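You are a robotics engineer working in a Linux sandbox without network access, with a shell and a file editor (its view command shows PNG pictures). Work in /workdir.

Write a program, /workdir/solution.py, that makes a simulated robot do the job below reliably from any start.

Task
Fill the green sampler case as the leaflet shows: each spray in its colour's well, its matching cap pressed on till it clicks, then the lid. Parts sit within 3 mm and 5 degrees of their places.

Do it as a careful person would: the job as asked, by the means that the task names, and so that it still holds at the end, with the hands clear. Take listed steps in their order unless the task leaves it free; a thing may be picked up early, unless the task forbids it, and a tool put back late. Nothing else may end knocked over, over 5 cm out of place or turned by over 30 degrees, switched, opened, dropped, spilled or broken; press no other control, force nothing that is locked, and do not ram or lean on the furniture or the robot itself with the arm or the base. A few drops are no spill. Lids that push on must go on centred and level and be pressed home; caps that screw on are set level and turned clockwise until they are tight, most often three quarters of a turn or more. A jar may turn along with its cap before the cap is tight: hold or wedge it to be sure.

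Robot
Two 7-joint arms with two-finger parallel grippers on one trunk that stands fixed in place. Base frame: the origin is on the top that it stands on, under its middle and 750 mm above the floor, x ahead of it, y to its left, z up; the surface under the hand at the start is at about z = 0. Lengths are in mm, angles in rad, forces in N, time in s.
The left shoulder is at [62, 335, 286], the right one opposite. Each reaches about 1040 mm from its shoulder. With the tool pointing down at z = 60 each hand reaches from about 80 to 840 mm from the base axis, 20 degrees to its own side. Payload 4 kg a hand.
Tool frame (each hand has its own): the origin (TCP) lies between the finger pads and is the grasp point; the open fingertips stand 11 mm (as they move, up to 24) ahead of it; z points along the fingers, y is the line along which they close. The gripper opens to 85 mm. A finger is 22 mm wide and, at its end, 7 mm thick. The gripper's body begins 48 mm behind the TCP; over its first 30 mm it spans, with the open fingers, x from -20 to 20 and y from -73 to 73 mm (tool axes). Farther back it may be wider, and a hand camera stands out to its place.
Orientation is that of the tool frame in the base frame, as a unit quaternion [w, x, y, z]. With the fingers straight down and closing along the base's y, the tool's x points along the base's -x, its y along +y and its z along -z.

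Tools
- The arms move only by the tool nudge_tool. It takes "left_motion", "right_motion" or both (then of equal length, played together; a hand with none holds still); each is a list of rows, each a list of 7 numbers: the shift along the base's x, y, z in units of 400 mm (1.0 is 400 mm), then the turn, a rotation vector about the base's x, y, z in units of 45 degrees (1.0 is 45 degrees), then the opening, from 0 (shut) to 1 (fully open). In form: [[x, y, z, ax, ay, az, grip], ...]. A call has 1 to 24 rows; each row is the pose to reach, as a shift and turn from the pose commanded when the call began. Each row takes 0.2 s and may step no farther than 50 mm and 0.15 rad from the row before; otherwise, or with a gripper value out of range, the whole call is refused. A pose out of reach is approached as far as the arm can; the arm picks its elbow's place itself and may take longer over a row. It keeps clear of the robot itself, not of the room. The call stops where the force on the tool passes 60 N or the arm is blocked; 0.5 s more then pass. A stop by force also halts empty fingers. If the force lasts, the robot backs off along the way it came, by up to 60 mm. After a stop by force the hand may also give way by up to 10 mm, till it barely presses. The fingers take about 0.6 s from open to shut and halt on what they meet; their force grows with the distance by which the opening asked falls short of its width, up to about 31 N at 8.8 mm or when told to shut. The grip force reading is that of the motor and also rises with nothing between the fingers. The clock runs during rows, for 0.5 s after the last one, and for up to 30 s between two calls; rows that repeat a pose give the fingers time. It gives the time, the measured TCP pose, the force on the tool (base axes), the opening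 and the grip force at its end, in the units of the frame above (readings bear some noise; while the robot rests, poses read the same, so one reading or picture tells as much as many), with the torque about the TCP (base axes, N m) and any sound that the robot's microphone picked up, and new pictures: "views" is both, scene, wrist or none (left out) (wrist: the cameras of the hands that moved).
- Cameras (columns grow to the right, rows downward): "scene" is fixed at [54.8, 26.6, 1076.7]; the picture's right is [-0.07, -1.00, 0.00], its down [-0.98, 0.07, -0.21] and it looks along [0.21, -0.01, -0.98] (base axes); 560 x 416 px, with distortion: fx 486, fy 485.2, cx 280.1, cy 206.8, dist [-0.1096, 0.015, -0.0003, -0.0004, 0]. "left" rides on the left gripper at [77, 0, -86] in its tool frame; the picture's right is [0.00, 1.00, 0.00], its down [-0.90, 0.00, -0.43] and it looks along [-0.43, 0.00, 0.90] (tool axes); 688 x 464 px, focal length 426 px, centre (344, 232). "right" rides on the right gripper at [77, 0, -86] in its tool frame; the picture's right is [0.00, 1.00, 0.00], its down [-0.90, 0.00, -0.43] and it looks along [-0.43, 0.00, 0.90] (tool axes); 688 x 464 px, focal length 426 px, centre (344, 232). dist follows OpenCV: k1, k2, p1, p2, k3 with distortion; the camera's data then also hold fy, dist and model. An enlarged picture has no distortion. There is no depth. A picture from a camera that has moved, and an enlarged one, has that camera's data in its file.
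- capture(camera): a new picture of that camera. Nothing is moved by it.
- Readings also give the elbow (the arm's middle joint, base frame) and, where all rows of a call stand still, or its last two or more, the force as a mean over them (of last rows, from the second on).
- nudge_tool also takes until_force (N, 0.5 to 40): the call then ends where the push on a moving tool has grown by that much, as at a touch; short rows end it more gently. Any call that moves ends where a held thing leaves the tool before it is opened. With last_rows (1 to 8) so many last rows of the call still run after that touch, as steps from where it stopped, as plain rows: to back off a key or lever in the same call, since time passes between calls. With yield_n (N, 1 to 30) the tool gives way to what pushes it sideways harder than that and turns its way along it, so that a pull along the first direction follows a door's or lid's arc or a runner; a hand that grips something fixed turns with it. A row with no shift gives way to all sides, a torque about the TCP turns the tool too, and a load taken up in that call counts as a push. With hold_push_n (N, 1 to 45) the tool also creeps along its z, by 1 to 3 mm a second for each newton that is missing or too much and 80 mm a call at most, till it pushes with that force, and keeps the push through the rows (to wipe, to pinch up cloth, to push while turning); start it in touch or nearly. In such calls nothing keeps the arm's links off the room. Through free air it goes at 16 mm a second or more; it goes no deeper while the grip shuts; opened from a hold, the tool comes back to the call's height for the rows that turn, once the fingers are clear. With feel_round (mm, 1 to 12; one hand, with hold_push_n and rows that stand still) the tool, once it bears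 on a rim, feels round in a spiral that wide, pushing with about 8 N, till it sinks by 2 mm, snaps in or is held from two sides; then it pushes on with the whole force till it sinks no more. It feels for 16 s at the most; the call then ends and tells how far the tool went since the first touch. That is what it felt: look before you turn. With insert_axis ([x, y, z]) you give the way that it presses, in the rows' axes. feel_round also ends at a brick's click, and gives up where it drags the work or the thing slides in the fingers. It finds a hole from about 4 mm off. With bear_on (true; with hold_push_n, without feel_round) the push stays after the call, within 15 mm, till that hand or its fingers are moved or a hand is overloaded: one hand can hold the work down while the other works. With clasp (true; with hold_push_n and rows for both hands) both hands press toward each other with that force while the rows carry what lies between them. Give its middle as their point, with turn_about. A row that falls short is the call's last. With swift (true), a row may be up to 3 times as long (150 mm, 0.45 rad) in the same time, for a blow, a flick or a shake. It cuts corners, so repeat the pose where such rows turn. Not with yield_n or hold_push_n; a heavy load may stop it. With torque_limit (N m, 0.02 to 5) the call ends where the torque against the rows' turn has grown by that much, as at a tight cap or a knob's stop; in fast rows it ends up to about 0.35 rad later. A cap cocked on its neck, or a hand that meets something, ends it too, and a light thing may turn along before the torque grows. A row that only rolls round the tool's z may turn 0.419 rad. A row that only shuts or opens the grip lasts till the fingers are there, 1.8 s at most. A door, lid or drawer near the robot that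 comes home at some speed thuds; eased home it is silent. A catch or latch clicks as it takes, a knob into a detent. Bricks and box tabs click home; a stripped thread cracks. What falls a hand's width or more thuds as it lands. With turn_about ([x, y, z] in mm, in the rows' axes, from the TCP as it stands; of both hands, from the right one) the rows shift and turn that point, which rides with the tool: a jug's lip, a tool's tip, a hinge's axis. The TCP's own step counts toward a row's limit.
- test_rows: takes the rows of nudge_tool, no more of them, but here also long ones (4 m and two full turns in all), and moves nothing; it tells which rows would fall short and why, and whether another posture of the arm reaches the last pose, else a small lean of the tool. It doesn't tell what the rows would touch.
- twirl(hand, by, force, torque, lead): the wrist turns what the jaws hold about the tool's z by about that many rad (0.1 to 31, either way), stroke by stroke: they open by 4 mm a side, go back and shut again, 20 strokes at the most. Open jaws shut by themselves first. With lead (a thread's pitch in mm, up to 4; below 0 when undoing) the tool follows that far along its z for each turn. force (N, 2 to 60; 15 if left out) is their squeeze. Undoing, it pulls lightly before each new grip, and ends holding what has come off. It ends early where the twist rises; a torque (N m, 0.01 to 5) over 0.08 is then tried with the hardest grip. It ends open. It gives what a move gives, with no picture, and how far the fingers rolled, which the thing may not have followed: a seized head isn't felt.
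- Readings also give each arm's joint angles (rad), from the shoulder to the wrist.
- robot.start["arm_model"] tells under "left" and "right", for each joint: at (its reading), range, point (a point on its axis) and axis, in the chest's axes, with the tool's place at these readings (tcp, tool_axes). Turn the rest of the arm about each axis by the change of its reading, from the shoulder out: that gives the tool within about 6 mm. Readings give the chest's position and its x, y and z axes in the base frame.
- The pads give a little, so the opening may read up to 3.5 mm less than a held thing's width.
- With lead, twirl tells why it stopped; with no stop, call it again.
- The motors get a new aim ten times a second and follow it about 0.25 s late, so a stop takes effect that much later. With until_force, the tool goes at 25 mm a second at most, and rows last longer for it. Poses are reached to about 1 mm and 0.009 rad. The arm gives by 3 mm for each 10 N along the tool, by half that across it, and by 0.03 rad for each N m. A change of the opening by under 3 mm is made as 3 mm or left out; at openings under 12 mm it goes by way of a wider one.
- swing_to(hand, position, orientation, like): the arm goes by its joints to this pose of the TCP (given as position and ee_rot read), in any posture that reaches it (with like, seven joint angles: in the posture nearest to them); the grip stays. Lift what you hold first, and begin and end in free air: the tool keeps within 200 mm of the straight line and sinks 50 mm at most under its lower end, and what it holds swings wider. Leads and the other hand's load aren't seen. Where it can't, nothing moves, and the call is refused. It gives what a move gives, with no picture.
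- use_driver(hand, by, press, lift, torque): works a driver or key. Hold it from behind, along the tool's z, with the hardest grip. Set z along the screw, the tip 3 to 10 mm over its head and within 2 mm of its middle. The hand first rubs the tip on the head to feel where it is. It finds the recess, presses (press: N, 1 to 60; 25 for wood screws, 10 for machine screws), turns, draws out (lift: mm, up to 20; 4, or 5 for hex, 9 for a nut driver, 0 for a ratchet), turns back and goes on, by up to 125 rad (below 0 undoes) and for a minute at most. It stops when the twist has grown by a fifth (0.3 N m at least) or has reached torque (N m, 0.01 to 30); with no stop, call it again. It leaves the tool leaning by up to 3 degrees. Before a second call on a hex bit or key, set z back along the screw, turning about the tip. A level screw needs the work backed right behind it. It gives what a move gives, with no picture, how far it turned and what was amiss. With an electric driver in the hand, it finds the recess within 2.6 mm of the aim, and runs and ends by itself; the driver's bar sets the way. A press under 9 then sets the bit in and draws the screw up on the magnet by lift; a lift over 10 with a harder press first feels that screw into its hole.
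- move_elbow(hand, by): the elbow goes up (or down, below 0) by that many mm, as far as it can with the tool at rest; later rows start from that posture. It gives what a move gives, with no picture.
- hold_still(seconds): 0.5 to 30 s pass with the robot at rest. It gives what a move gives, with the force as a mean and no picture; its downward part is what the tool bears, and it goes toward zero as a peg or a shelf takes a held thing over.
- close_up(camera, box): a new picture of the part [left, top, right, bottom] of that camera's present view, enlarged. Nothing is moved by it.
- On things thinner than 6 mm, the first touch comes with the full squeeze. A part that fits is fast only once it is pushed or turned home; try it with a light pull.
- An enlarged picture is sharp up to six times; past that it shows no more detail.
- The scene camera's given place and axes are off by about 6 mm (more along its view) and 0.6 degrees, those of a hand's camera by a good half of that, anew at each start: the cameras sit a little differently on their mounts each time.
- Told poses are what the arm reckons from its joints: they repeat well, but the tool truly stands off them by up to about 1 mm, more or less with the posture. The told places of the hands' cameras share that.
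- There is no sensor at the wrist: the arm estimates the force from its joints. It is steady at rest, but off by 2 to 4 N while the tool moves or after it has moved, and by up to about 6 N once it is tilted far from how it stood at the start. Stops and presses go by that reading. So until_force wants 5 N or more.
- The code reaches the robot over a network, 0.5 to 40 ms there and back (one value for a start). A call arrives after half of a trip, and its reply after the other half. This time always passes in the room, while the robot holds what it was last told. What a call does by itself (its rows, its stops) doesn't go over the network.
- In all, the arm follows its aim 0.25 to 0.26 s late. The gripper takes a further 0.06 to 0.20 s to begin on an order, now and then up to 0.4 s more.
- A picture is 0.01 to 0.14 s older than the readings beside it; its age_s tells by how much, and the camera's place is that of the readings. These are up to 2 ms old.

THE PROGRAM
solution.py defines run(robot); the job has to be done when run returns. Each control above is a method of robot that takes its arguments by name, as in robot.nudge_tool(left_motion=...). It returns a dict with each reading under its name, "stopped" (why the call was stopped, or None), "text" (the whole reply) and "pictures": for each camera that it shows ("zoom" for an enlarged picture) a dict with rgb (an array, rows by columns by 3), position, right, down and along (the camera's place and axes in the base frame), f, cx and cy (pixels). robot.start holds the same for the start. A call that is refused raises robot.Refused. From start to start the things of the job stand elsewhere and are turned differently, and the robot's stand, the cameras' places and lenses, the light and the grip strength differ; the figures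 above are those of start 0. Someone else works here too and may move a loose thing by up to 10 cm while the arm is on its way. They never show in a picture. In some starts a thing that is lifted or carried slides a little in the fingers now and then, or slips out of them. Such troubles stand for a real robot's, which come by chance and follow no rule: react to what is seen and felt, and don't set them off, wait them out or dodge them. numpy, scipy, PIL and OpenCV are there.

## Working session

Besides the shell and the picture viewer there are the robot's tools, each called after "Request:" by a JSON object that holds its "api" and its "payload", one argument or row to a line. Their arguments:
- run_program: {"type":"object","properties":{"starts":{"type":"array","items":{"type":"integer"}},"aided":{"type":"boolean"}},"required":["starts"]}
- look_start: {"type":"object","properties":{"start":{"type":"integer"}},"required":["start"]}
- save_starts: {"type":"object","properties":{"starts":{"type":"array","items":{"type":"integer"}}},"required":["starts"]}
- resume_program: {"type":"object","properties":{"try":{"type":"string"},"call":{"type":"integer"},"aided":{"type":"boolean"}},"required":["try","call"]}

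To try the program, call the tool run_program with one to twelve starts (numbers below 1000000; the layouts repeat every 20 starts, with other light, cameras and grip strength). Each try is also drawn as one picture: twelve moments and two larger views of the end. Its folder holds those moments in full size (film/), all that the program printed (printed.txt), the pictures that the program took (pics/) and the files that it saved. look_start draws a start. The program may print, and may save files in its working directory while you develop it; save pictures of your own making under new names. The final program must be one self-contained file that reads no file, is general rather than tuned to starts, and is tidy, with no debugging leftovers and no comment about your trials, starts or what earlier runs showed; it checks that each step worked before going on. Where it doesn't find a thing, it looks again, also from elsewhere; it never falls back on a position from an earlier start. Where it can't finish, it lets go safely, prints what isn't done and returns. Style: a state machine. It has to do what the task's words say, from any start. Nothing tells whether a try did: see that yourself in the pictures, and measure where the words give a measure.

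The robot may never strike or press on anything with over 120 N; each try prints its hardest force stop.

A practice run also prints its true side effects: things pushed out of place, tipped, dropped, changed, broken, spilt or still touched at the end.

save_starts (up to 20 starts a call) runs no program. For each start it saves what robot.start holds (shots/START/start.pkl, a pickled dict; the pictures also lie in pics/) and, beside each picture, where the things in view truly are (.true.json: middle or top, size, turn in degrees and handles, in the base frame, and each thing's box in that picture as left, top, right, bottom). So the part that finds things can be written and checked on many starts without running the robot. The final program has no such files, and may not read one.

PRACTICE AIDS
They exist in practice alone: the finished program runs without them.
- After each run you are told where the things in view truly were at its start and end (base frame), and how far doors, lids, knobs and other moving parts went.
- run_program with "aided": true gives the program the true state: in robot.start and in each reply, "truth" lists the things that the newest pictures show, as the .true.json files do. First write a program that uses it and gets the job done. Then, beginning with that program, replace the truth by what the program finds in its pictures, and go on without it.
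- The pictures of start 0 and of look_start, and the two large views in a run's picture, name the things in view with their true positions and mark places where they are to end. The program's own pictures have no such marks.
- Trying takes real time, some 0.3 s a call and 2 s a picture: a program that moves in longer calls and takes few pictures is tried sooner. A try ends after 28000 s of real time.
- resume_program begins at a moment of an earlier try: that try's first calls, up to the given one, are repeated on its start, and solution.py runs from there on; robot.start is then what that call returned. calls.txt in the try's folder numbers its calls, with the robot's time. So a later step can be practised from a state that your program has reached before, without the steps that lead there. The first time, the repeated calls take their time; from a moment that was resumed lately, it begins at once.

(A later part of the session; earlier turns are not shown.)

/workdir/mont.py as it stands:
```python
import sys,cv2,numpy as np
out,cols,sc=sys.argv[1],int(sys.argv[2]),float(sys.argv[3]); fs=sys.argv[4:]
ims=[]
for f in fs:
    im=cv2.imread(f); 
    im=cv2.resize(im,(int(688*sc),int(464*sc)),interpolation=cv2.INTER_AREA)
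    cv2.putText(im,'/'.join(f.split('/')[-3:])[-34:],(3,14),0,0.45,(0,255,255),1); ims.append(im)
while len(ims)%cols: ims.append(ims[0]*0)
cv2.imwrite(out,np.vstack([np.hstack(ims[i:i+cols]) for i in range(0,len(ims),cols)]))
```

Request:
{"api": "run_program", "payload": {
  "starts": [0,1,5,8]
}}

```text
start 0: the program ran to its end; ended at 77 s after 37 calls; force stops 0; side effects: none; picture: runs/005_start0/film.png
truly, at the start (base frame, mm): sampler case middle [284.0, 73.0, 25.0], turned -162.0 degrees; foam insert middle [469.0, 359.0, 32.0], turned -129.0 degrees; sampler lid middle [417.0, -188.0, 44.0], turned -90.0 degrees; yellow sample spray middle [275.0, 202.0, 44.0], turned -90.0 degrees; pink sample spray middle [274.0, 346.0, 44.0], turned -90.0 degrees; purple sample spray middle [275.0, 154.0, 44.0], turned -90.0 degrees; blue sample spray middle [274.0, 298.0, 44.0], turned -90.0 degrees; orange sample spray middle [275.0, 250.0, 44.0], turned -90.0 degrees; yellow spray cap middle [361.0, -80.0, 18.0], turned -169.0 degrees; pink spray cap middle [226.0, -283.0, 18.0], turned 167.0 degrees; purple spray cap middle [175.0, -137.0, 8.0], turned -166.0 degrees; blue spray cap middle [364.0, -289.0, 18.0], turned -174.0 degrees; orange spray cap middle [177.0, -55.0, 9.0], turned 172.0 degrees; sampler leaflet middle [622.0, 0.0, 133.0], turned -87.0 degrees; sampler kit board middle [333.0, 46.0, 11.0], turned -90.0 degrees
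truly, at the end (base frame, mm): sampler case middle [284.0, 73.0, 25.0], turned -162.0 degrees; foam insert middle [469.0, 359.0, 32.0], turned -129.0 degrees; sampler lid middle [417.0, -188.0, 44.0], turned -90.0 degrees; yellow sample spray middle [275.0, 202.0, 44.0], turned -90.0 degrees; pink sample spray middle [274.0, 346.0, 44.0], turned -90.0 degrees; purple sample spray middle [275.0, 154.0, 44.0], turned -90.0 degrees; blue sample spray middle [274.0, 298.0, 44.0], turned -90.0 degrees; orange sample spray middle [275.0, 250.0, 44.0], turned -90.0 degrees; yellow spray cap middle [361.0, -80.0, 18.0], turned -169.0 degrees; pink spray cap middle [226.0, -283.0, 18.0], turned 167.0 degrees; purple spray cap middle [175.0, -137.0, 8.0], turned -166.0 degrees; blue spray cap middle [364.0, -289.0, 18.0], turned -174.0 degrees; orange spray cap middle [177.0, -55.0, 9.0], turned 172.0 degrees; sampler kit board middle [333.0, 46.0, 11.0], turned -90.0 degrees; sampler leaflet middle [622.0, 0.0, 133.0], turned -87.0 degrees
right go [ 330. -150.  250.] err [ 0.4 -0.3  0.1] [-0.11  0.11 -0.11] None [-0.3, -2.3, -1.2] 21.1
right go [ 330. -150.  250.] err [ 0.  -0.1  0.2] [ 0.16 -0.   -0.16] None [1.0, 0.5, 0.0] 21.1
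right go [ 330. -150.  250.] err [ 0.  -0.1  0.2] [ 0.16 -0.   -0.16] None [1.0, 0.5, 0.0] 85.3
right go [ 330. -150.  250.] err [ 0.  -0.1  0.1] [ 0.16 -0.   -0.16] None [1.0, 0.5, 0.0] 0.0

start 1: the program ran to its end; ended at 59 s after 24 calls; force stops 0; side effects: none; picture: runs/005_start1/film.png
truly, at the start (base frame, mm): sampler case middle [327.0, 53.0, 25.0], turned 136.0 degrees; foam insert middle [323.0, 314.0, 32.0], turned -112.0 degrees; sampler lid middle [362.0, -226.0, 44.0], turned -90.0 degrees; yellow sample spray middle [222.0, 165.0, 44.0], turned -90.0 degrees; pink sample spray middle [223.0, 309.0, 44.0], turned -90.0 degrees; purple sample spray middle [222.0, 117.0, 44.0], turned -90.0 degrees; blue sample spray middle [223.0, 261.0, 44.0], turned -90.0 degrees; orange sample spray middle [222.0, 213.0, 44.0], turned -90.0 degrees; yellow spray cap middle [259.0, -172.0, 18.0], turned -153.0 degrees; pink spray cap middle [215.0, -320.0, 18.0], turned -19.0 degrees; purple spray cap middle [117.0, -125.0, 8.0], turned -145.0 degrees; blue spray cap middle [284.0, -344.0, 8.0], turned -93.0 degrees; orange spray cap middle [166.0, -224.0, 18.0], turned -152.0 degrees; sampler leaflet middle [561.0, 56.0, 133.0], turned -86.0 degrees; sampler kit board middle [280.0, 9.0, 11.0], turned -90.0 degrees
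truly, at the end (base frame, mm): sampler case middle [327.0, 53.0, 25.0], turned 136.0 degrees; foam insert middle [323.0, 314.0, 32.0], turned -112.0 degrees; sampler lid middle [362.0, -226.0, 44.0], turned -90.0 degrees; yellow sample spray middle [222.0, 165.0, 44.0], turned -90.0 degrees; pink sample spray middle [223.0, 309.0, 44.0], turned -90.0 degrees; purple sample spray middle [222.0, 117.0, 44.0], turned -90.0 degrees; blue sample spray middle [223.0, 261.0, 44.0], turned -90.0 degrees; orange sample spray middle [222.0, 213.0, 44.0], turned -90.0 degrees; yellow spray cap middle [259.0, -172.0, 18.0], turned -153.0 degrees; pink spray cap middle [215.0, -320.0, 18.0], turned -19.0 degrees; purple spray cap middle [117.0, -125.0, 8.0], turned -145.0 degrees; blue spray cap middle [284.0, -344.0, 8.0], turned -93.0 degrees; orange spray cap middle [166.0, -224.0, 18.0], turned -152.0 degrees

start 5: the program ran to its end; ended at 59 s after 24 calls; force stops 0; side effects: none; picture: runs/005_start5/film.png
truly, at the start (base frame, mm): sampler case middle [212.0, 40.0, 25.0], turned 170.0 degrees; foam insert middle [320.0, 254.0, 32.0], turned -89.0 degrees; sampler lid middle [418.0, -268.0, 44.0], turned 2.0 degrees; yellow sample spray middle [223.0, 156.0, 44.0], turned -90.0 degrees; pink sample spray middle [223.0, 300.0, 44.0], turned -90.0 degrees; purple sample spray middle [223.0, 108.0, 44.0], turned -90.0 degrees; blue sample spray middle [223.0, 252.0, 44.0], turned -90.0 degrees; orange sample spray middle [223.0, 204.0, 44.0], turned -90.0 degrees; yellow spray cap middle [256.0, -291.0, 17.0], turned 87.0 degrees; pink spray cap middle [133.0, -193.0, 9.0], turned -137.0 degrees; purple spray cap middle [132.0, -354.0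, 8.0], turned -125.0 degrees; blue spray cap middle [311.0, -184.0, 17.0], turned 79.0 degrees; orange spray cap middle [273.0, -221.0, 17.0], turned 45.0 degrees; sampler leaflet middle [555.0, 58.0, 133.0], turned -86.0 degrees; sampler kit board middle [281.0, 0.0, 11.0], turned -90.0 degrees
truly, at the end (base frame, mm): sampler case middle [212.0, 40.0, 25.0], turned 170.0 degrees; foam insert middle [320.0, 254.0, 32.0], turned -89.0 degrees; sampler lid middle [418.0, -268.0, 44.0], turned 2.0 degrees; yellow sample spray middle [223.0, 156.0, 44.0], turned -90.0 degrees; pink sample spray middle [223.0, 300.0, 44.0], turned -90.0 degrees; purple sample spray middle [223.0, 108.0, 44.0], turned -90.0 degrees; blue sample spray middle [223.0, 252.0, 44.0], turned -90.0 degrees; orange sample spray middle [223.0, 204.0, 44.0], turned -90.0 degrees; yellow spray cap middle [256.0, -291.0, 17.0], turned 87.0 degrees; pink spray cap middle [133.0, -193.0, 9.0], turned -137.0 degrees; purple spray cap middle [132.0, -354.0, 8.0], turned -125.0 degrees; blue spray cap middle [311.0, -184.0, 17.0], turned 79.0 degrees; orange spray cap middle [273.0, -221.0, 17.0], turned 45.0 degrees

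start 8: the program ran to its end; ended at 60 s after 24 calls; force stops 0; side effects: none; picture: runs/005_start8/film.png
truly, at the start (base frame, mm): sampler case middle [318.0, -37.0, 25.0], turned 77.0 degrees; foam insert middle [322.0, 292.0, 32.0], turned 142.0 degrees; sampler lid middle [361.0, -236.0, 44.0], turned -90.0 degrees; yellow sample spray middle [220.0, 155.0, 44.0], turned -90.0 degrees; pink sample spray middle [219.0, 299.0, 44.0], turned -90.0 degrees; purple sample spray middle [220.0, 107.0, 44.0], turned -90.0 degrees; blue sample spray middle [219.0, 251.0, 44.0], turned -90.0 degrees; orange sample spray middle [220.0, 203.0, 44.0], turned -90.0 degrees; yellow spray cap middle [300.0, 136.0, 18.0], turned -162.0 degrees; pink spray cap middle [273.0, -279.0, 18.0], turned -12.0 degrees; purple spray cap middle [125.0, -289.0, 11.0], turned -156.0 degrees; blue spray cap middle [182.0, -270.0, 18.0], turned 58.0 degrees; orange spray cap middle [198.0, -149.0, 18.0], turned 165.0 degrees; sampler leaflet middle [559.0, -61.0, 133.0], turned -84.0 degrees; sampler kit board middle [278.0, -1.0, 11.0], turned -90.0 degrees
truly, at the end (base frame, mm): sampler case middle [318.0, -37.0, 25.0], turned 77.0 degrees; foam insert middle [322.0, 292.0, 32.0], turned 142.0 degrees; sampler lid middle [361.0, -236.0, 44.0], turned -90.0 degrees; yellow sample spray middle [220.0, 155.0, 44.0], turned -90.0 degrees; pink sample spray middle [219.0, 299.0, 44.0], turned -90.0 degrees; purple sample spray middle [220.0, 107.0, 44.0], turned -90.0 degrees; blue sample spray middle [219.0, 251.0, 44.0], turned -90.0 degrees; orange sample spray middle [220.0, 203.0, 44.0], turned -90.0 degrees; yellow spray cap middle [300.0, 136.0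, 18.0], turned -162.0 degrees; pink spray cap middle [273.0, -279.0, 18.0], turned -12.0 degrees; purple spray cap middle [125.0, -289.0, 11.0], turned -156.0 degrees; blue spray cap middle [182.0, -270.0, 18.0], turned 58.0 degrees; orange spray cap middle [198.0, -149.0, 18.0], turned 165.0 degrees
```

```bash
cd /workdir; ls runs; cd runs/005_start0; python3 ../../mont.py ../../my/a.png 3 0.8 left[0-4].png right[0-4].png;  python3 ../../mont.py ../../my/b.png 2 1 g[1-4].png g2r.png g5r.png
```

```text
002_start0
003_start0
004_start0
005_start0
005_start1
005_start5
005_start8
```

View /workdir/my/a.png

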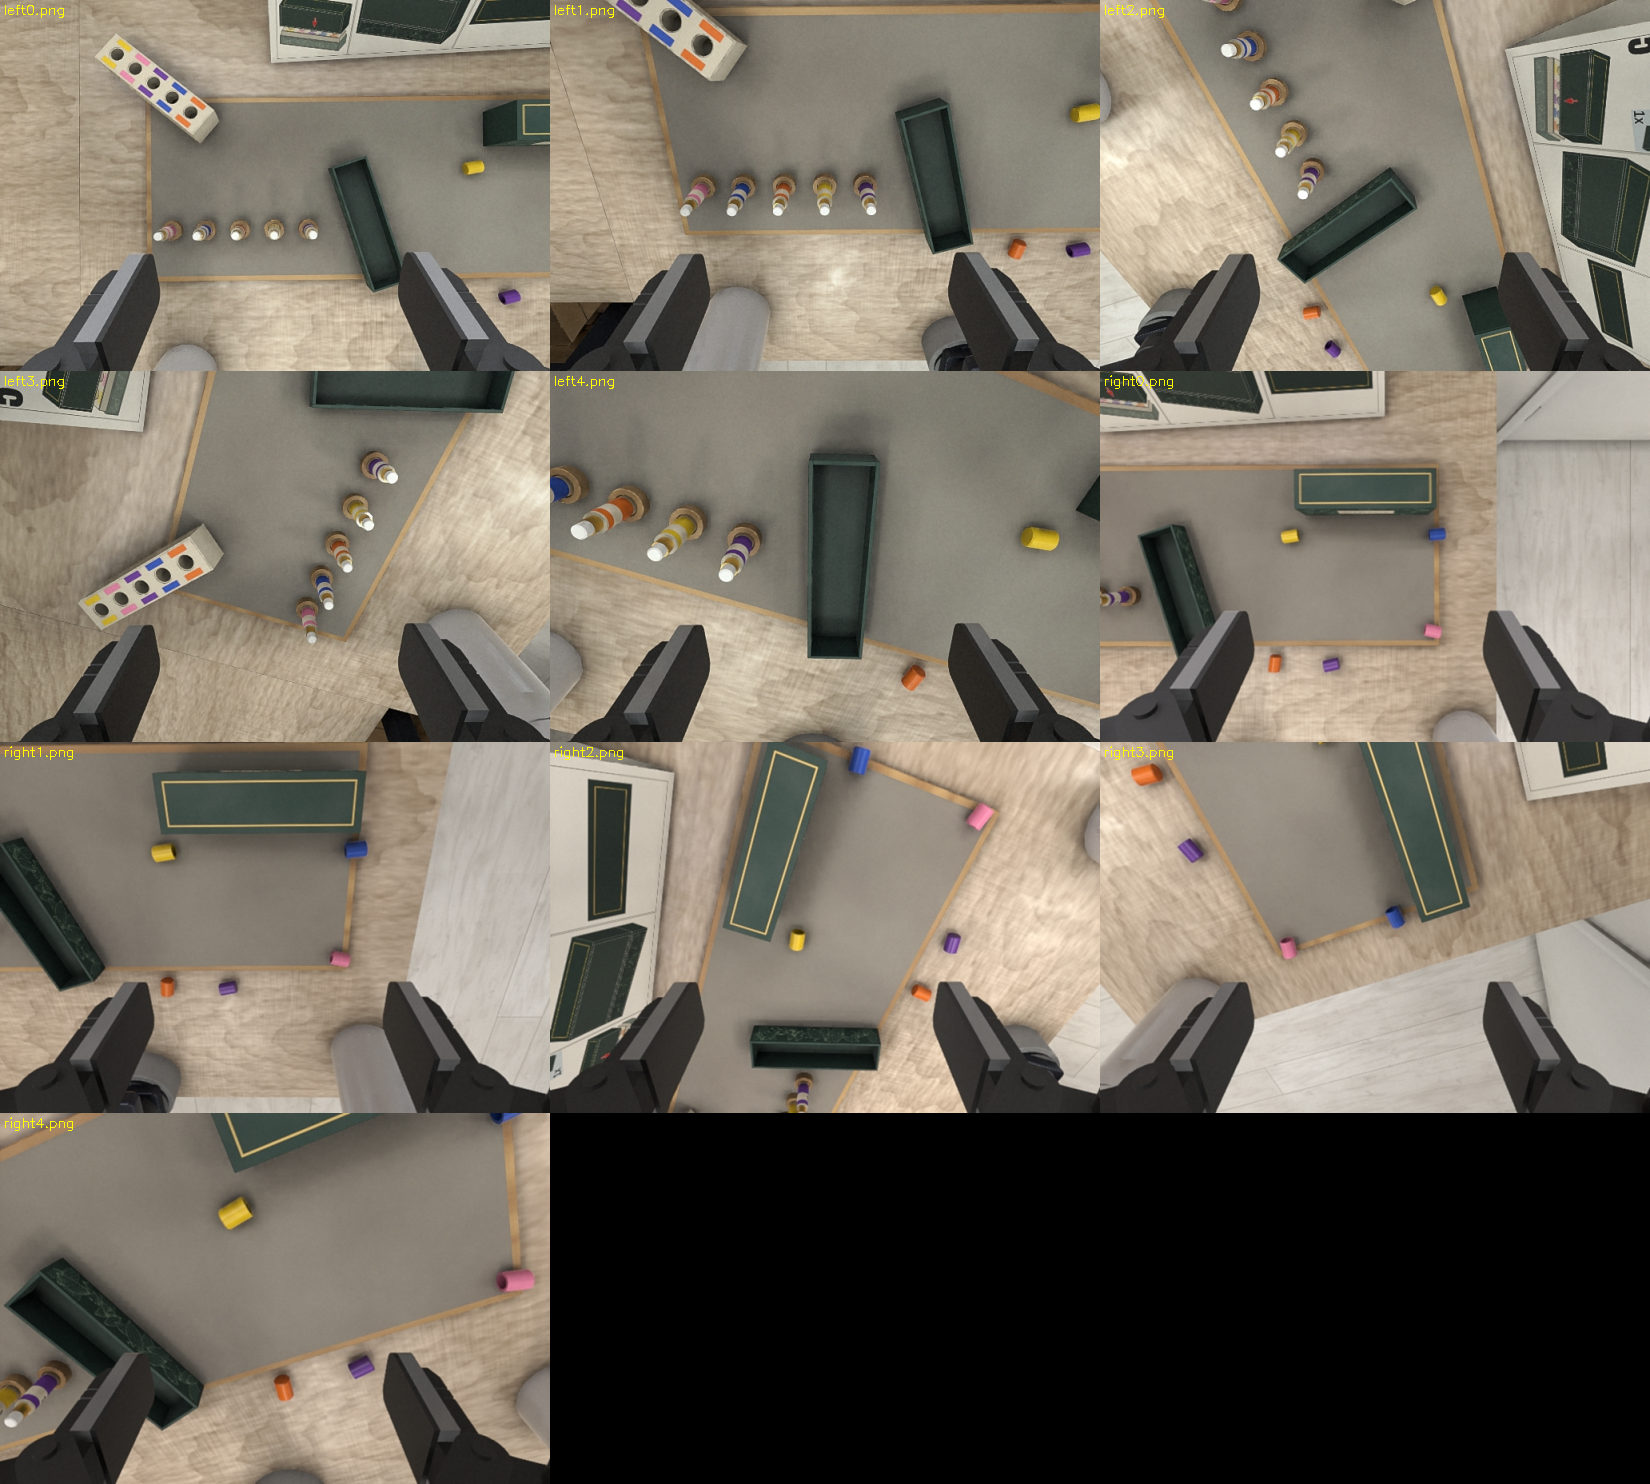

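View /workdir/my/b.png

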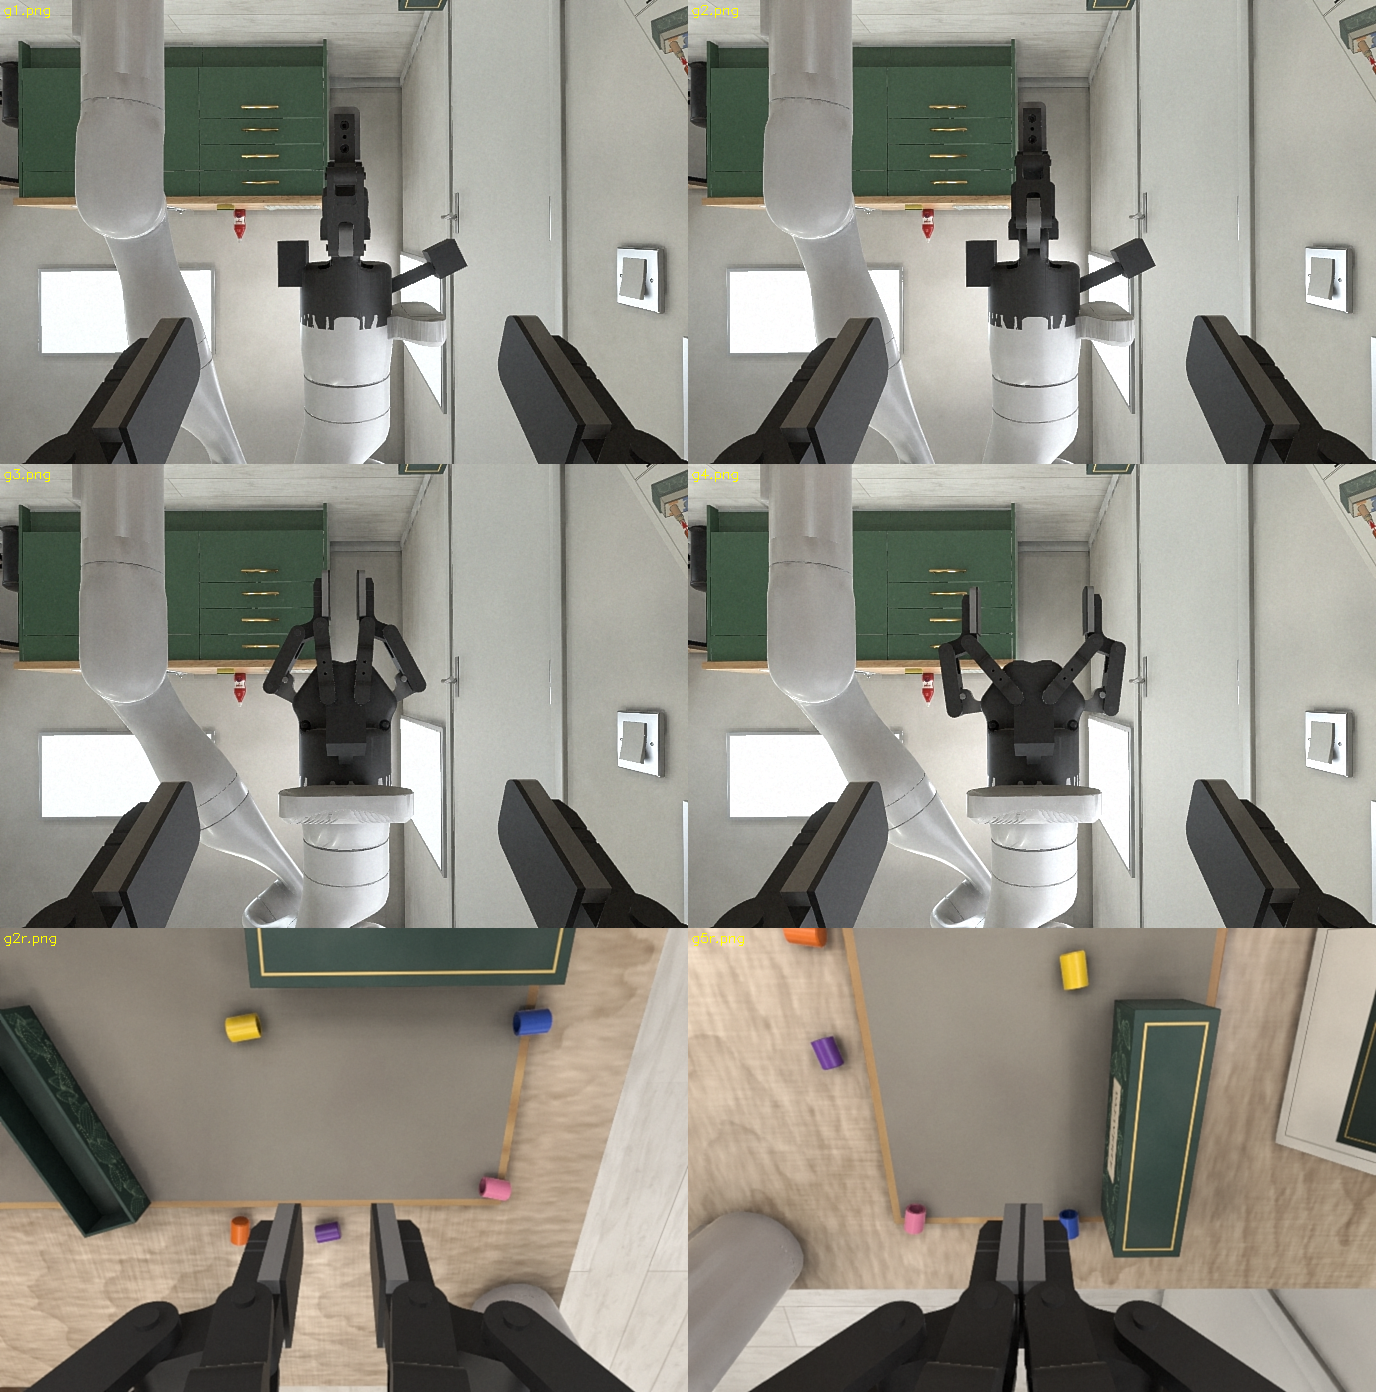

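```bash
cd /workdir; cat > t_ba.py <<'EOF'
import pickle,sys,numpy as np,cv2,itertools,time
from scipy.spatial.transform import Rotation as Rot
from scipy.optimize import least_squares
np.set_printoptions(precision=2,suppress=True,linewidth=150)
def cam(p):
    R=np.array([p['right'],p['down'],p['along']]).T; u,_,v=np.linalg.svd(R); return np.array(p['position']),u@v
def rect(p,x0,y0,n,m,s=1.0):
    C,R=cam(p); K=np.array([[p['f'],0,p['cx']-.5],[0,p['f'],p['cy']-.5],[0,0,1]])
    H=K@R.T@np.array([[s,0,x0-C[0]],[0,s,y0-C[1]],[0,0,-C[2]]])
    g=cv2.cvtColor(p['rgb'],cv2.COLOR_RGB2GRAY); 
    ok=(cv2.erode(cv2.GaussianBlur(g,(0,0),1),np.ones((7,7)))>0).astype(np.uint8); ok[280:,:230]=0; ok[280:,460:]=0
    w=lambda a,i:cv2.warpPerspective(a,H,(n,m),flags=i|cv2.WARP_INVERSE_MAP)
    return w(g,cv2.INTER_CUBIC),w(ok,0),H
def run(d,h):
    P=[pickle.load(open(f'{d}/{h}{i}.pkl','rb')) for i in range(5)]
    sift=cv2.SIFT_create(4000,contrastThreshold=0.008,enable_precise_upscale=True); F=[]
    for p in P:
        g,ok,H=rect(p,0,-500,750,1100); ok=cv2.erode(ok,np.ones((11,11)))
        k,de=sift.detectAndCompute(g,ok); xy=np.array([a.pt for a in k]); q=np.c_[xy,np.ones(len(xy))]@H.T; uv=q[:,:2]/q[:,2:]
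        F.append((xy,np.c_[(uv+.5-[p['cx'],p['cy']])/p['f'],np.ones(len(uv))],de))
    I,J,A,B=[],[],[],[]
    for i,j in itertools.combinations(range(5),2):
        ms=[a for a,b in cv2.BFMatcher().knnMatch(F[i][2],F[j][2],k=2) if a.distance<0.75*b.distance and np.linalg.norm(F[i][0][a.queryIdx]-F[j][0][a.trainIdx])<25]
        for a in ms: I.append(i);J.append(j);A.append(F[i][1][a.queryIdx]);B.append(F[j][1][a.trainIdx])
    I,J,A,B=map(np.array,(I,J,A,B)); C=np.array([cam(p)[0] for p in P]); R=np.array([cam(p)[1] for p in P])
    def pl(x,I,A,z=0):
        dR=Rot.from_rotvec(np.radians(x[3:6])).as_matrix(); c=C[I]+R[I]@x[:3]; v=np.einsum('nij,nj->ni',R[I]@dR,A)
        return c+v*((z-c[:,2])/v[:,2])[:,None]
    f=lambda x:(pl(x,I,A)-pl(x,J,B))[:,:2].ravel()
    x=np.zeros(6)
    for sc in (3,1,.4): x=least_squares(f,x,loss='cauchy',f_scale=sc).x
    r=f(x).reshape(-1,2); inl=np.linalg.norm(r,axis=1)<1.5
    print(d,h,len(I),inl.sum(),x,'rms',r[inl].std())
    print('    ',[(i,j,int(m.sum()),np.round(r[m].mean(0),1).tolist()) for i,j in itertools.combinations(range(5),2) if (m:=inl&(I==i)&(J==j)).sum()>3])
for s in (0,1,5,8):
    for h in ('left','right'): run(f'runs/005_start{s}',h)
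EOF
time python3 t_ba.py
```

```text
runs/005_start0 left 954 772 [-1.36 -2.95  0.98  0.1   0.11  0.29] rms 0.44263613816840014
     [(0, 1, 123, [-0.0, -0.0]), (0, 2, 96, [0.3, 0.1]), (0, 3, 142, [0.1, -0.2]), (0, 4, 26, [-0.3, 0.0]), (1, 2, 57, [0.2, 0.0]), (1, 3, 172, [0.2, -0.0]), (1, 4, 44, [-0.3, -0.1]), (2, 3, 46, [-0.2, -0.2]), (2, 4, 9, [-0.3, -0.3]), (3, 4, 57, [-0.3, -0.0])]
runs/005_start0 right 2011 1749 [ 2.77  0.6  -1.68  0.1  -0.22  0.22] rms 0.45658861222259056
     [(0, 1, 278, [-0.3, 0.2]), (0, 2, 218, [-0.1, -0.0]), (0, 3, 430, [-0.1, 0.1]), (0, 4, 56, [-0.2, -0.3]), (1, 2, 151, [0.3, -0.2]), (1, 3, 251, [0.2, -0.1]), (1, 4, 83, [-0.1, -0.5]), (2, 3, 147, [0.0, 0.0]), (2, 4, 73, [-0.1, -0.4]), (3, 4, 62, [-0.3, -0.3])]
runs/005_start1 left 1665 1266 [-0.85  0.21  0.68 -0.31  0.13 -0.16] rms 0.4400097762411659
     [(0, 1, 207, [-0.3, -0.3]), (0, 2, 75, [-0.6, -0.2]), (0, 3, 255, [-0.2, 0.0]), (0, 4, 38, [-0.4, 0.2]), (1, 2, 129, [-0.3, 0.1]), (1, 3, 367, [-0.0, 0.3]), (1, 4, 99, [-0.0, 0.5]), (2, 3, 55, [0.4, 0.1]), (2, 4, 6, [0.6, 0.3]), (3, 4, 35, [-0.2, 0.2])]
runs/005_start1 right 2533 2352 [ 2.69  3.91  1.94  0.27  0.08 -0.19] rms 0.3377130565638705
     [(0, 1, 338, [-0.0, -0.1]), (0, 2, 260, [-0.0, 0.2]), (0, 3, 734, [-0.1, 0.0]), (0, 4, 35, [-0.1, -0.1]), (1, 2, 236, [0.1, 0.3]), (1, 3, 370, [-0.1, 0.2]), (1, 4, 124, [-0.2, -0.1]), (2, 3, 218, [-0.1, -0.1]), (2, 4, 11, [0.2, -0.2]), (3, 4, 26, [-0.2, -0.4])]
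runs/005_start5 left 1867 1446 [ 0.38  2.3  -8.62  0.14  0.28  0.02] rms 0.5889672157608548
     [(0, 1, 195, [0.7, 0.3]), (0, 2, 95, [1.2, -0.2]), (0, 3, 327, [0.3, -0.2]), (0, 4, 19, [1.0, 0.7]), (1, 2, 200, [0.1, -0.7]), (1, 3, 401, [-0.1, -0.4]), (1, 4, 77, [-0.3, -0.1]), (2, 3, 111, [-0.2, 0.5]), (3, 4, 21, [-0.2, 0.1])]
runs/005_start5 right 1474 1228 [-0.17 -0.23  1.4  -0.   -0.52  0.29] rms 0.4501389087035233
     [(0, 1, 209, [0.1, -0.0]), (0, 2, 141, [-0.3, 0.1]), (0, 3, 313, [-0.0, -0.1]), (0, 4, 35, [0.1, -0.5]), (1, 2, 114, [-0.2, 0.0]), (1, 3, 215, [-0.1, -0.2]), (1, 4, 70, [0.3, -0.2]), (2, 3, 104, [0.1, -0.2]), (3, 4, 24, [0.2, -0.2])]
runs/005_start8 left 1071 710 [ 0.41  1.65  4.78 -0.07 -0.07 -0.17] rms 0.4863872175866024
     [(0, 1, 92, [-0.3, -0.1]), (0, 2, 55, [-0.1, -0.3]), (0, 3, 152, [-0.0, 0.0]), (0, 4, 19, [-0.3, -0.5]), (1, 2, 74, [0.1, -0.0]), (1, 3, 187, [-0.0, 0.0]), (1, 4, 45, [0.1, -0.2]), (2, 3, 63, [0.1, -0.0]), (2, 4, 5, [0.2, -0.3]), (3, 4, 18, [0.2, 0.0])]
runs/005_start8 right 1957 1757 [-2.28 -1.69  4.36 -0.31  0.01 -0.35] rms 0.3449487370973783
     [(0, 1, 288, [0.0, -0.1]), (0, 2, 119, [0.2, 0.0]), (0, 3, 485, [0.0, 0.1]), (0, 4, 50, [-0.2, -0.0]), (1, 2, 202, [0.2, 0.1]), (1, 3, 344, [0.1, 0.2]), (1, 4, 93, [-0.1, -0.0]), (2, 3, 143, [-0.1, -0.0]), (2, 4, 5, [-0.4, -0.6]), (3, 4, 28, [-0.1, -0.0])]
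real	0m14.208s
user	0m19.313s
sys	0m1.162s
```

```bash
cd /workdir; python3 -c "
import cv2,numpy as np
ims=[]
for s,h in ((0,'left'),(0,'right'),(5,'left'),(8,'right')):
    im=cv2.imread(f'runs/005_start{s}/{h}3.png')[284:464,60:240]
    im=(255*(im/255.)**0.6).astype(np.uint8)
    ims.append(cv2.resize(im,None,fx=3.5,fy=3.5,interpolation=cv2.INTER_CUBIC))
cv2.imwrite('my/a.png',np.vstack([np.hstack(ims[:2]),np.hstack(ims[2:])]))
"
```

```text
(no output)
```

View /workdir/my/a.png

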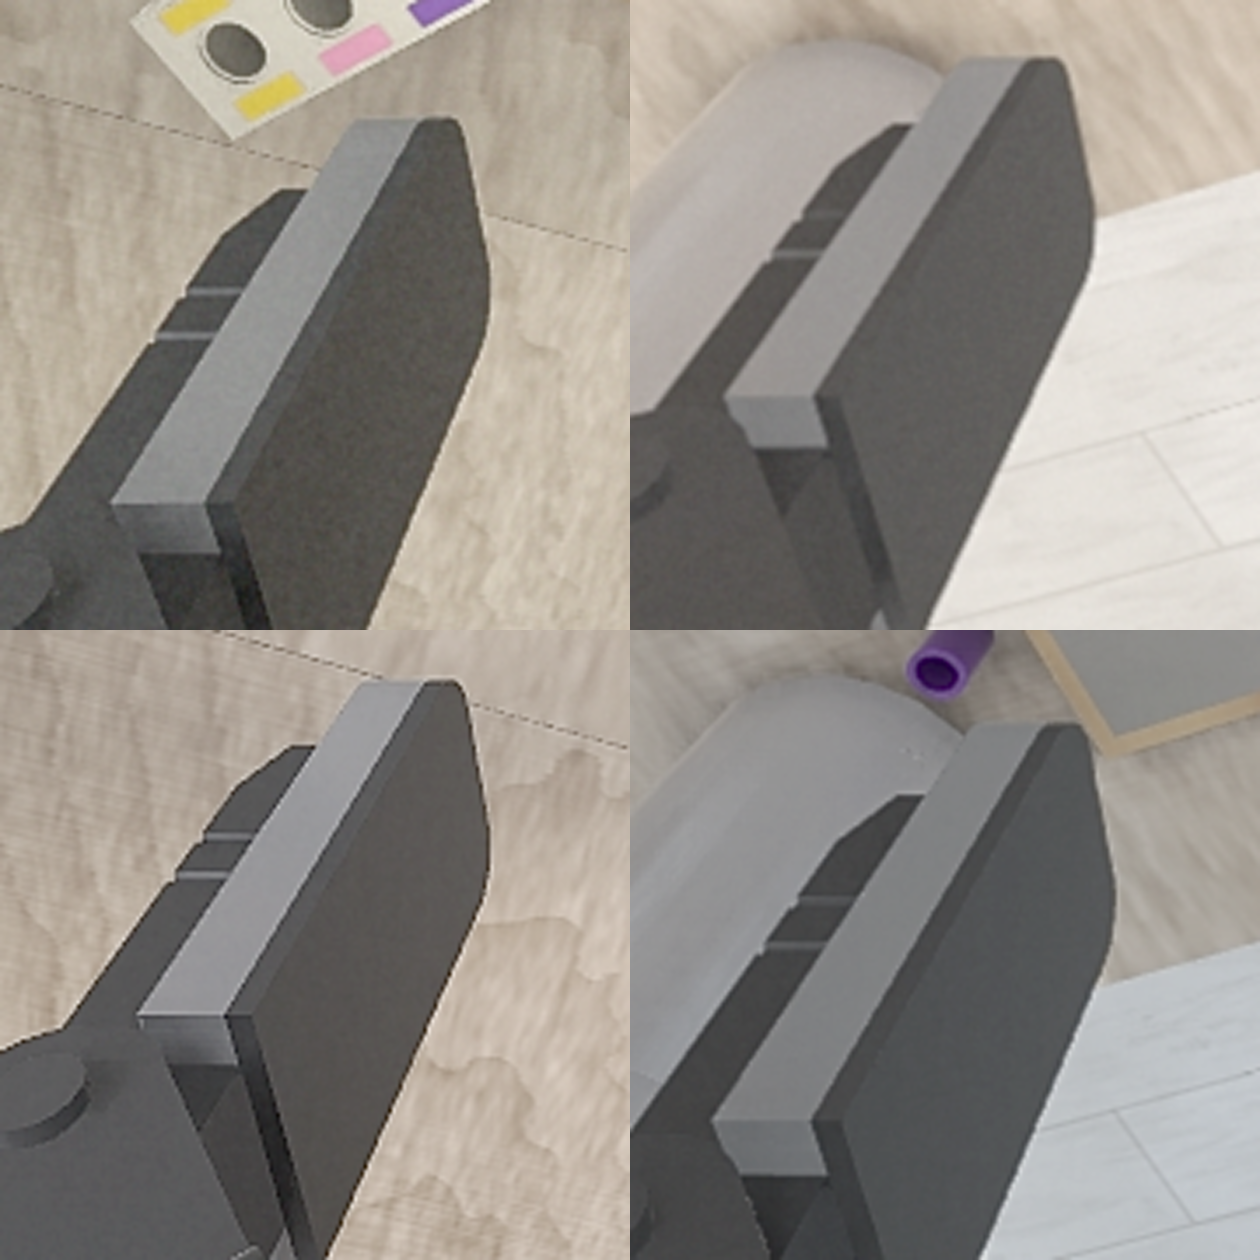

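```bash
mkdir -p /workdir/src; cd /workdir; python3 - <<'EOF'
import pickle,numpy as np
np.set_printoptions(precision=4,suppress=True)
o=[]
for s in range(20):
    d=pickle.load(open(f'shots/{s}/start.pkl','rb'))
    from scipy.spatial.transform import Rotation as Rot
    for h in('left','right'):
        q=d[h+'_ee_rot'];R=Rot.from_quat(q[1:]+q[:1]).as_matrix();p=d['pictures'][h]
        o.append(np.r_[R.T@(p['position']-np.array(d[h+'_position'])),R.T@p['along'],R.T@p['right']])
o=np.array(o);print(o.mean(0),o.std(0)); print(np.degrees(np.arctan2(-o[:,3],o[:,5])).mean())
EOF
cat > src/a_base.py <<'EOF'
"""Fills the sampler case: insert, five sprays, five caps, lid.

Lengths are in mm. A pose is a 4 x 4 matrix. The hand cameras are calibrated on
their own fingers; every part is measured by fitting its edges to the pictures.
"""
import copy
import itertools

import cv2
import numpy as np
from scipy.spatial.transform import Rotation

# --------------------------------------------------------------------------- geometry

X, Y, Z = np.eye(3)
inv = np.linalg.inv
norm = np.linalg.norm


def unit(v):
    return v / np.maximum(norm(v, axis=-1, keepdims=True), 1e-9)


def pose(rotation=np.eye(3), position=(0, 0, 0)):
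    result = np.eye(4)
    result[:3, :3], result[:3, 3] = rotation, position
    return result


def shift(x=0.0, y=0.0, z=0.0):
    return pose(position=(x, y, z))


def turn(axis, degrees):
    return pose(Rotation.from_rotvec(np.radians(degrees) * np.asarray(axis, float)).as_matrix())


def twist(six):
    return pose(Rotation.from_rotvec(six[3:]).as_matrix(), six[:3])


def apply(frame, points):
    return np.asarray(points, float) @ frame[:3, :3].T + frame[:3, 3]


def rotvec(rotation):
    return Rotation.from_matrix(rotation).as_rotvec()


def moved(frame, by):
    return shift(*by) @ frame


def heading(frame):
    """The direction of a frame's x axis about the vertical, in degrees."""
    return np.degrees(np.arctan2(frame[1, 0], frame[0, 0]))


def level(position, yaw):
    return shift(*position) @ turn(Z, yaw)


def along(position, axis, hint=Z):
    """A frame with its z along the axis and its x as near to the hint as can be."""
    z = unit(np.asarray(axis, float))
    if abs(z @ hint) > 0.99:
        hint = X if abs(z[0]) < 0.7 else Y
    y = unit(np.cross(z, hint))
    return pose(np.c_[np.cross(y, z), y, z], position)


def angle(a, b):
    return np.degrees(np.arccos(np.clip(unit(a) @ unit(b), -1, 1)))


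def grid(*ranges):
    return np.array(list(itertools.product(*ranges)), float)

EOF
cat > src/c_fit.py <<'EOF'

# --------------------------------------------------------------------------- pictures and edge fitting

BRIGHTER, COLOUR, LINE, TINT = range(4)  # what marks an edge; TINT is the shape's own colour


class View:
    """A picture with its calibrated camera and the pixels that the hand hides."""

    def __init__(self, picture, mount):
        u, _, vt = np.linalg.svd(np.c_[picture["right"], picture["down"], picture["along"]])
        self.tool = pose(u @ vt, picture["position"]) @ inv(NOMINAL_MOUNT)
        self.mount = mount
        self.camera = self.tool @ mount
        self.rgb = np.asarray(picture["rgb"], np.float32)
        self.size = np.array(self.rgb.shape[1::-1])
        self.f = picture["f"]
        self.centre = np.array([picture["cx"], picture["cy"]]) - 0.5
        self.hidden = np.zeros(self.rgb.shape[:2], np.uint8)

    @property
    def eye(self):
        return self.camera[:3, 3]

    def from_tool(self):
        """The same picture, seen in the frame of the tool."""
        view = copy.copy(self)
        view.camera = self.mount
        return view

    def local(self, points):
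        return (np.asarray(points, float) - self.eye) @ self.camera[:3, :3]

    def project(self, points):
        local = self.local(points)
        return self.f * local[..., :2] / np.maximum(local[..., 2:], 5.0) + self.centre

    def ray(self, pixels):
        flat = (np.asarray(pixels, float) - self.centre) / self.f
        return unit(np.concatenate([flat, np.ones_like(flat[..., :1])], -1) @ self.camera[:3, :3].T)

    def at_height(self, pixels, z):
        ray = self.ray(pixels)
        return self.eye + ray * (z - self.eye[2]) / np.minimum(ray[..., 2:], -0.02)

    def pixel_size(self, point):
        return max(self.local(point)[2], 5.0) / self.f

    def shows(self, pixels, border=2):
        inside = np.all((pixels >= border) & (pixels <= self.size - 1 - border), -1)
        index = np.clip(np.round(pixels), 0, self.size - 1).astype(int)
        return inside & (self.hidden[index[..., 1], index[..., 0]] == 0)

    def read(self, image, pixels):
        index = np.clip(np.round(pixels), 0, self.size - 1).astype(int)
        return image[index[..., 1], index[..., 0]]

    def outline(self, points):
        """The pixels that the hull of these points covers."""
        mask = np.zeros_like(self.hidden)
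        pixels = np.clip(self.project(points), -2e4, 2e4).astype(np.float32)
        cv2.fillConvexPoly(mask, np.round(cv2.convexHull(pixels)).astype(np.int32), 1)
        return mask

    def without(self, *solids):
        """The same picture with the hulls of these point sets hidden as well."""
        view = copy.copy(self)
        for points in solids:
            view.hidden = view.hidden | self.outline(points)
        return view


def segment(start, end, side, kind, spacing=2.0):
    """Samples of a straight edge: point, tangent, a way to the edge's marked side, kind."""
    start, end = np.asarray(start, float), np.asarray(end, float)
    count = max(2, int(norm(end - start) / spacing))
    points = start + (np.arange(count)[:, None] + 0.5) / count * (end - start)
    return np.c_[points, np.tile(np.r_[unit(end - start), side, kind], (count, 1))]


def rectangle(middle, half_x, half_y, outward, kind, trim=1.5, spacing=2.0):
    middle = np.asarray(middle, float)
    sides = [(X, half_x, Y, half_y), (Y, half_y, X, half_x)]
    return np.vstack([segment(middle + s * a * u - (b - trim) * v, middle + s * a * u + (b - trim) * v,
                              outward * s * u, kind, spacing) for u, a, v, b in sides for s in (1, -1)])


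def profiles(view, pixels, normals, offsets):
    """The colours across each edge, averaged a little along it."""
    tangents = normals[:, ::-1] * (1, -1)
    line = pixels[:, None] + offsets[None, :, None] * normals[:, None]
    return np.mean([cv2.remap(view.rgb, (line + s * tangents[:, None]).astype(np.float32), None,
                              cv2.INTER_LINEAR, borderMode=cv2.BORDER_REPLICATE) for s in (-1.5, 0, 1.5)], 0)


def find_edges(view, pixels, normals, kinds, reach, colour):
    """For each sample, how far along its normal the edge lies, and how strong it is."""
    step, pad = 0.5, 8
    count = int(np.ceil(reach / step)) + 1
    offsets = step * np.arange(-count - pad, count + pad + 1)
    rgb = cv2.GaussianBlur(profiles(view, pixels, normals, offsets), (7, 1), 1.2)

    def slope(values):
        return values[:, pad + 2:-pad + 2] - values[:, pad - 2:-pad - 2]

    grey = rgb.mean(2)
    level_ = grey.mean(1, keepdims=True) + 25
    score = slope(grey) / level_
    score[kinds == COLOUR] = (norm(slope(rgb), axis=2) / 1.7 / level_)[kinds == COLOUR]
    line = grey[:, pad:-pad] - np.maximum(grey[:, :-2 * pad], grey[:, 2 * pad:])
    score[kinds == LINE] = (line / level_)[kinds == LINE]
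    if colour:
        score[kinds == TINT] = slope(tint(rgb, colour))[kinds == TINT]
    offsets = offsets[pad:-pad]
    left, middle, right = score[:, :-2], score[:, 1:-1], score[:, 2:]
    peaks = middle * ((middle >= left) & (middle > right))
    best = np.argmax(peaks * np.exp(-0.7 * (offsets[1:-1] / reach) ** 2), 1)
    rows = np.arange(len(best))
    a, b, c = left[rows, best], middle[rows, best], right[rows, best]
    fine = np.clip(0.5 * (a - c) / np.minimum(a - 2 * b + c, -1e-6), -0.5, 0.5)
    return offsets[1:-1][best] + step * fine, peaks[rows, best]


def match(shape, frame, view, reach, colour):
    """Offsets (mm) from the shape's edges to those in the picture, and how a twist changes them."""
    edges = shape(apply(inv(frame), view.eye))
    points = apply(frame, edges[:, :3])
    pixels = view.project(points)
    tangents = view.project(apply(frame, edges[:, :3] + 0.1 * edges[:, 3:6])) - pixels
    normals = unit(tangents[:, ::-1] * (1, -1))
    side = view.project(apply(frame, edges[:, :3] + 0.1 * edges[:, 6:9])) - pixels
    normals *= np.where((normals * side).sum(1) < 0, -1, 1)[:, None]
    local = view.local(points)
    scale = np.maximum(local[:, 2], 5.0) / view.f
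    seen = view.shows(pixels + 2 * normals) & view.shows(pixels - 2 * normals) & (local[:, 2] > 20)
    seen &= norm(tangents, axis=1) * scale > 0.02
    if not seen.any():
        return np.zeros((0, 9))
    edges, pixels, normals, local, scale = (a[seen] for a in (edges, pixels, normals, local, scale))
    offset, strength = find_edges(view, pixels, normals, edges[:, 9], max(reach / np.median(scale), 2.0), colour)
    push = np.c_[normals, -(normals * local[:, :2]).sum(1) / local[:, 2]] @ view.camera[:3, :3].T @ frame[:3, :3]
    weight = np.clip((strength - 0.02) / 0.06, 0, 1)
    return np.c_[push, np.cross(edges[:, :3], push), offset * scale, weight, scale]


def fit(shape, frame, views, slack, reaches, colour=None):
    """Moves a shape onto its edges in the views.

    slack says how far it may be off (mm along and degrees about its own axes), reaches how
    far the edges are sought in each round. Returns the pose, the share of the visible
    edge that was found, and the number of samples that were visible.
    """
    stiffness = np.diag(1 / np.r_[slack[:3], np.radians(slack[3:])] ** 2)
    start, share, count = frame, 0.0, 0
    for reach in reaches:
        data = np.vstack([match(shape, frame, view, reach, colour) for view in views])
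        if len(data) < 8:
            return frame, 0.0, len(data)
        jacobian, offset, weight, scale = data[:, :6], data[:, 6], data[:, 7], data[:, 8]
        away = inv(start) @ frame
        away = np.r_[away[:3, 3], rotvec(away[:3, :3])]
        noise = np.maximum(reach / 6, 0.4 * scale)
        step = np.zeros(6)
        for widen in (4, 2, 1.5, 1, 1):
            rest = (offset - jacobian @ step) / (widen * noise)
            weighted = jacobian.T * weight / (1 + rest ** 2) ** 2 / noise ** 2 * min(1.0, 40 / len(data))
            step = np.linalg.solve(weighted @ jacobian + stiffness, weighted @ offset - stiffness @ away)
        frame = frame @ twist(step)
        close = np.abs(offset - jacobian @ step) < np.maximum(0.3, 1.1 * scale)
        share, count = float(np.mean(close & (weight > 0.3))), len(data)
    return frame, share, count

EOF
```

```text
[ 76.8923  -0.04   -85.4706  -0.4302   0.0001   0.9028   0.0002   1.
  -0.    ] [0.5929 0.2809 1.0562 0.001  0.0011 0.0005 0.001  0.     0.001 ]
25.477818465908392
```

```bash
cd /workdir; python3 - <<'EOF'
import pickle,numpy as np
np.set_printoptions(precision=2,suppress=True)
from scipy.spatial.transform import Rotation as Rot
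for s in range(20):
    d=pickle.load(open(f'shots/{s}/start.pkl','rb')); o=[]
    for h in('left','right'):
        q=d[h+'_ee_rot'];R=Rot.from_quat(q[1:]+q[:1]).as_matrix();p=d['pictures'][h]
        o.append(R.T@(p['position']-np.array(d[h+'_position'])))
    print(s,*o)
EOF
```

```text
0 [ 77.     0.55 -85.9 ] [ 76.83   0.05 -85.65]
1 [ 77.13   0.13 -85.75] [ 77.1  -0.2 -85.3]
2 [ 77.1    0.25 -85.9 ] [ 77.     0.05 -85.8 ]
3 [ 77.2    0.05 -85.6 ] [ 77.3    0.13 -85.2 ]
4 [ 77.2  -0.1 -85.5] [ 77.13  -0.35 -85.25]
5 [ 76.93  -0.05 -86.25] [ 77.23  -0.4  -85.65]
6 [ 76.87  -0.52 -86.05] [ 76.7   -0.25 -85.4 ]
7 [ 76.3    0.25 -85.7 ] [ 77.    0.3 -85.6]
8 [ 76.5    0.05 -85.5 ] [ 76.9    0.26 -85.2 ]
9 [ 73.64   0.3  -79.05] [ 77.   -0.2 -85.7]
10 [ 77.    -0.53 -85.6 ] [ 76.53  -0.28 -85.45]
11 [ 76.77  -0.21 -85.85] [ 76.8   -0.43 -85.2 ]
12 [ 77.2    0.25 -85.9 ] [ 77.3   -0.21 -85.6 ]
13 [ 76.67   0.05 -85.95] [ 76.9   0.6 -85.4]
14 [ 76.73   0.25 -85.95] [ 77.07   0.25 -85.55]
15 [ 77.4   -0.15 -85.8 ] [ 77.1   -0.29 -85.3 ]
16 [ 76.5  -0.5 -85.7] [ 76.53  -0.32 -85.65]
17 [ 77.6  -0.1 -85.8] [ 76.7  -0.3 -85.5]
18 [ 77.5   -0.06 -85.8 ] [ 76.9   0.2 -85.5]
19 [ 77.2   -0.05 -85.7 ] [ 77.23  -0.1  -85.65]
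```

```bash
cd /workdir; cat > src/b_parts.py <<'EOF'
NOMINAL_MOUNT = shift(77.0, 0.0, -85.6) @ turn(Y, -25.48) @ turn(Z, 90)
EOF
cat src/a_base.py src/b_parts.py src/c_fit.py > core.py; python3 - <<'EOF'
import pickle
from core import *
np.set_printoptions(precision=2,suppress=True,linewidth=150)
print(NOMINAL_MOUNT)
DOWN=turn(Y,180)
for st in (0,1,5):
  for h,s in (('left',1),('right',-1)):
    views=[([300,s*200,390],turn(Z,180)@turn(Y,25.5)@DOWN),([370,s*200,300],turn(Z,180)@DOWN),([370,s*200,300],turn(Z,180+s*70)@DOWN),([370,s*200,300],turn(Z,180-s*70)@DOWN),([330,s*100,200],turn(Z,180+s*20)@DOWN)]
    o=[]
    for i,(p,R) in enumerate(views):
        v=View(pickle.load(open(f'runs/005_start{st}/{h}{i}.pkl','rb')),NOMINAL_MOUNT); d=inv(shift(*p)@R)@v.tool
        o.append(np.r_[d[:3,3],np.degrees(rotvec(d[:3,:3]))])
    print(st,h,*o[:2],o[-1])
EOF
python3 mont.py my/a.png 2 0.6 shots/9/pics/000_left.png shots/9/pics/000_right.png
```

```text
[[  0.    -0.9   -0.43  77.  ]
 [  1.     0.     0.     0.  ]
 [  0.    -0.43   0.9  -85.6 ]
 [  0.     0.     0.     1.  ]]
0 left [ 0.04 -0.56  0.16  0.04  0.03 -0.15] [ 0.14 -0.23 -0.05  0.26 -0.04 -0.19] [ 0.14 -0.41 -0.24  0.07 -0.1  -0.06]
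0 right [-0.52 -0.11  0.6   0.15 -0.08 -0.08] [-0.23 -0.17 -0.01  0.14 -0.15 -0.03] [-0.23 -0.04 -0.04  0.21 -0.18 -0.01]
1 left [-0.56 -0.3  -0.45  0.08 -0.13 -0.02] [-0.84 -0.4  -0.13 -0.12 -0.1  -0.09] [-0.7   0.   -0.36 -0.18 -0.12 -0.15]
1 right [-0.64 -0.12 -0.39 -0.   -0.16  0.02] [-0.57 -0.36 -0.05  0.11 -0.18  0.14] [-0.18  0.29  0.2  -0.04 -0.22 -0.17]
5 left [-0.32  0.34 -0.38 -0.12 -0.21 -0.19] [-0.61  0.05 -0.31 -0.05 -0.01  0.09] [-0.21 -0.15 -0.6   0.13 -0.15  0.24]
5 right [-0.54  0.64 -0.61 -0.07 -0.05  0.13] [-0.66  0.62 -0.04 -0.06 -0.11  0.12] [-0.61  0.46  0.13 -0.06 -0.05 -0.16]
```

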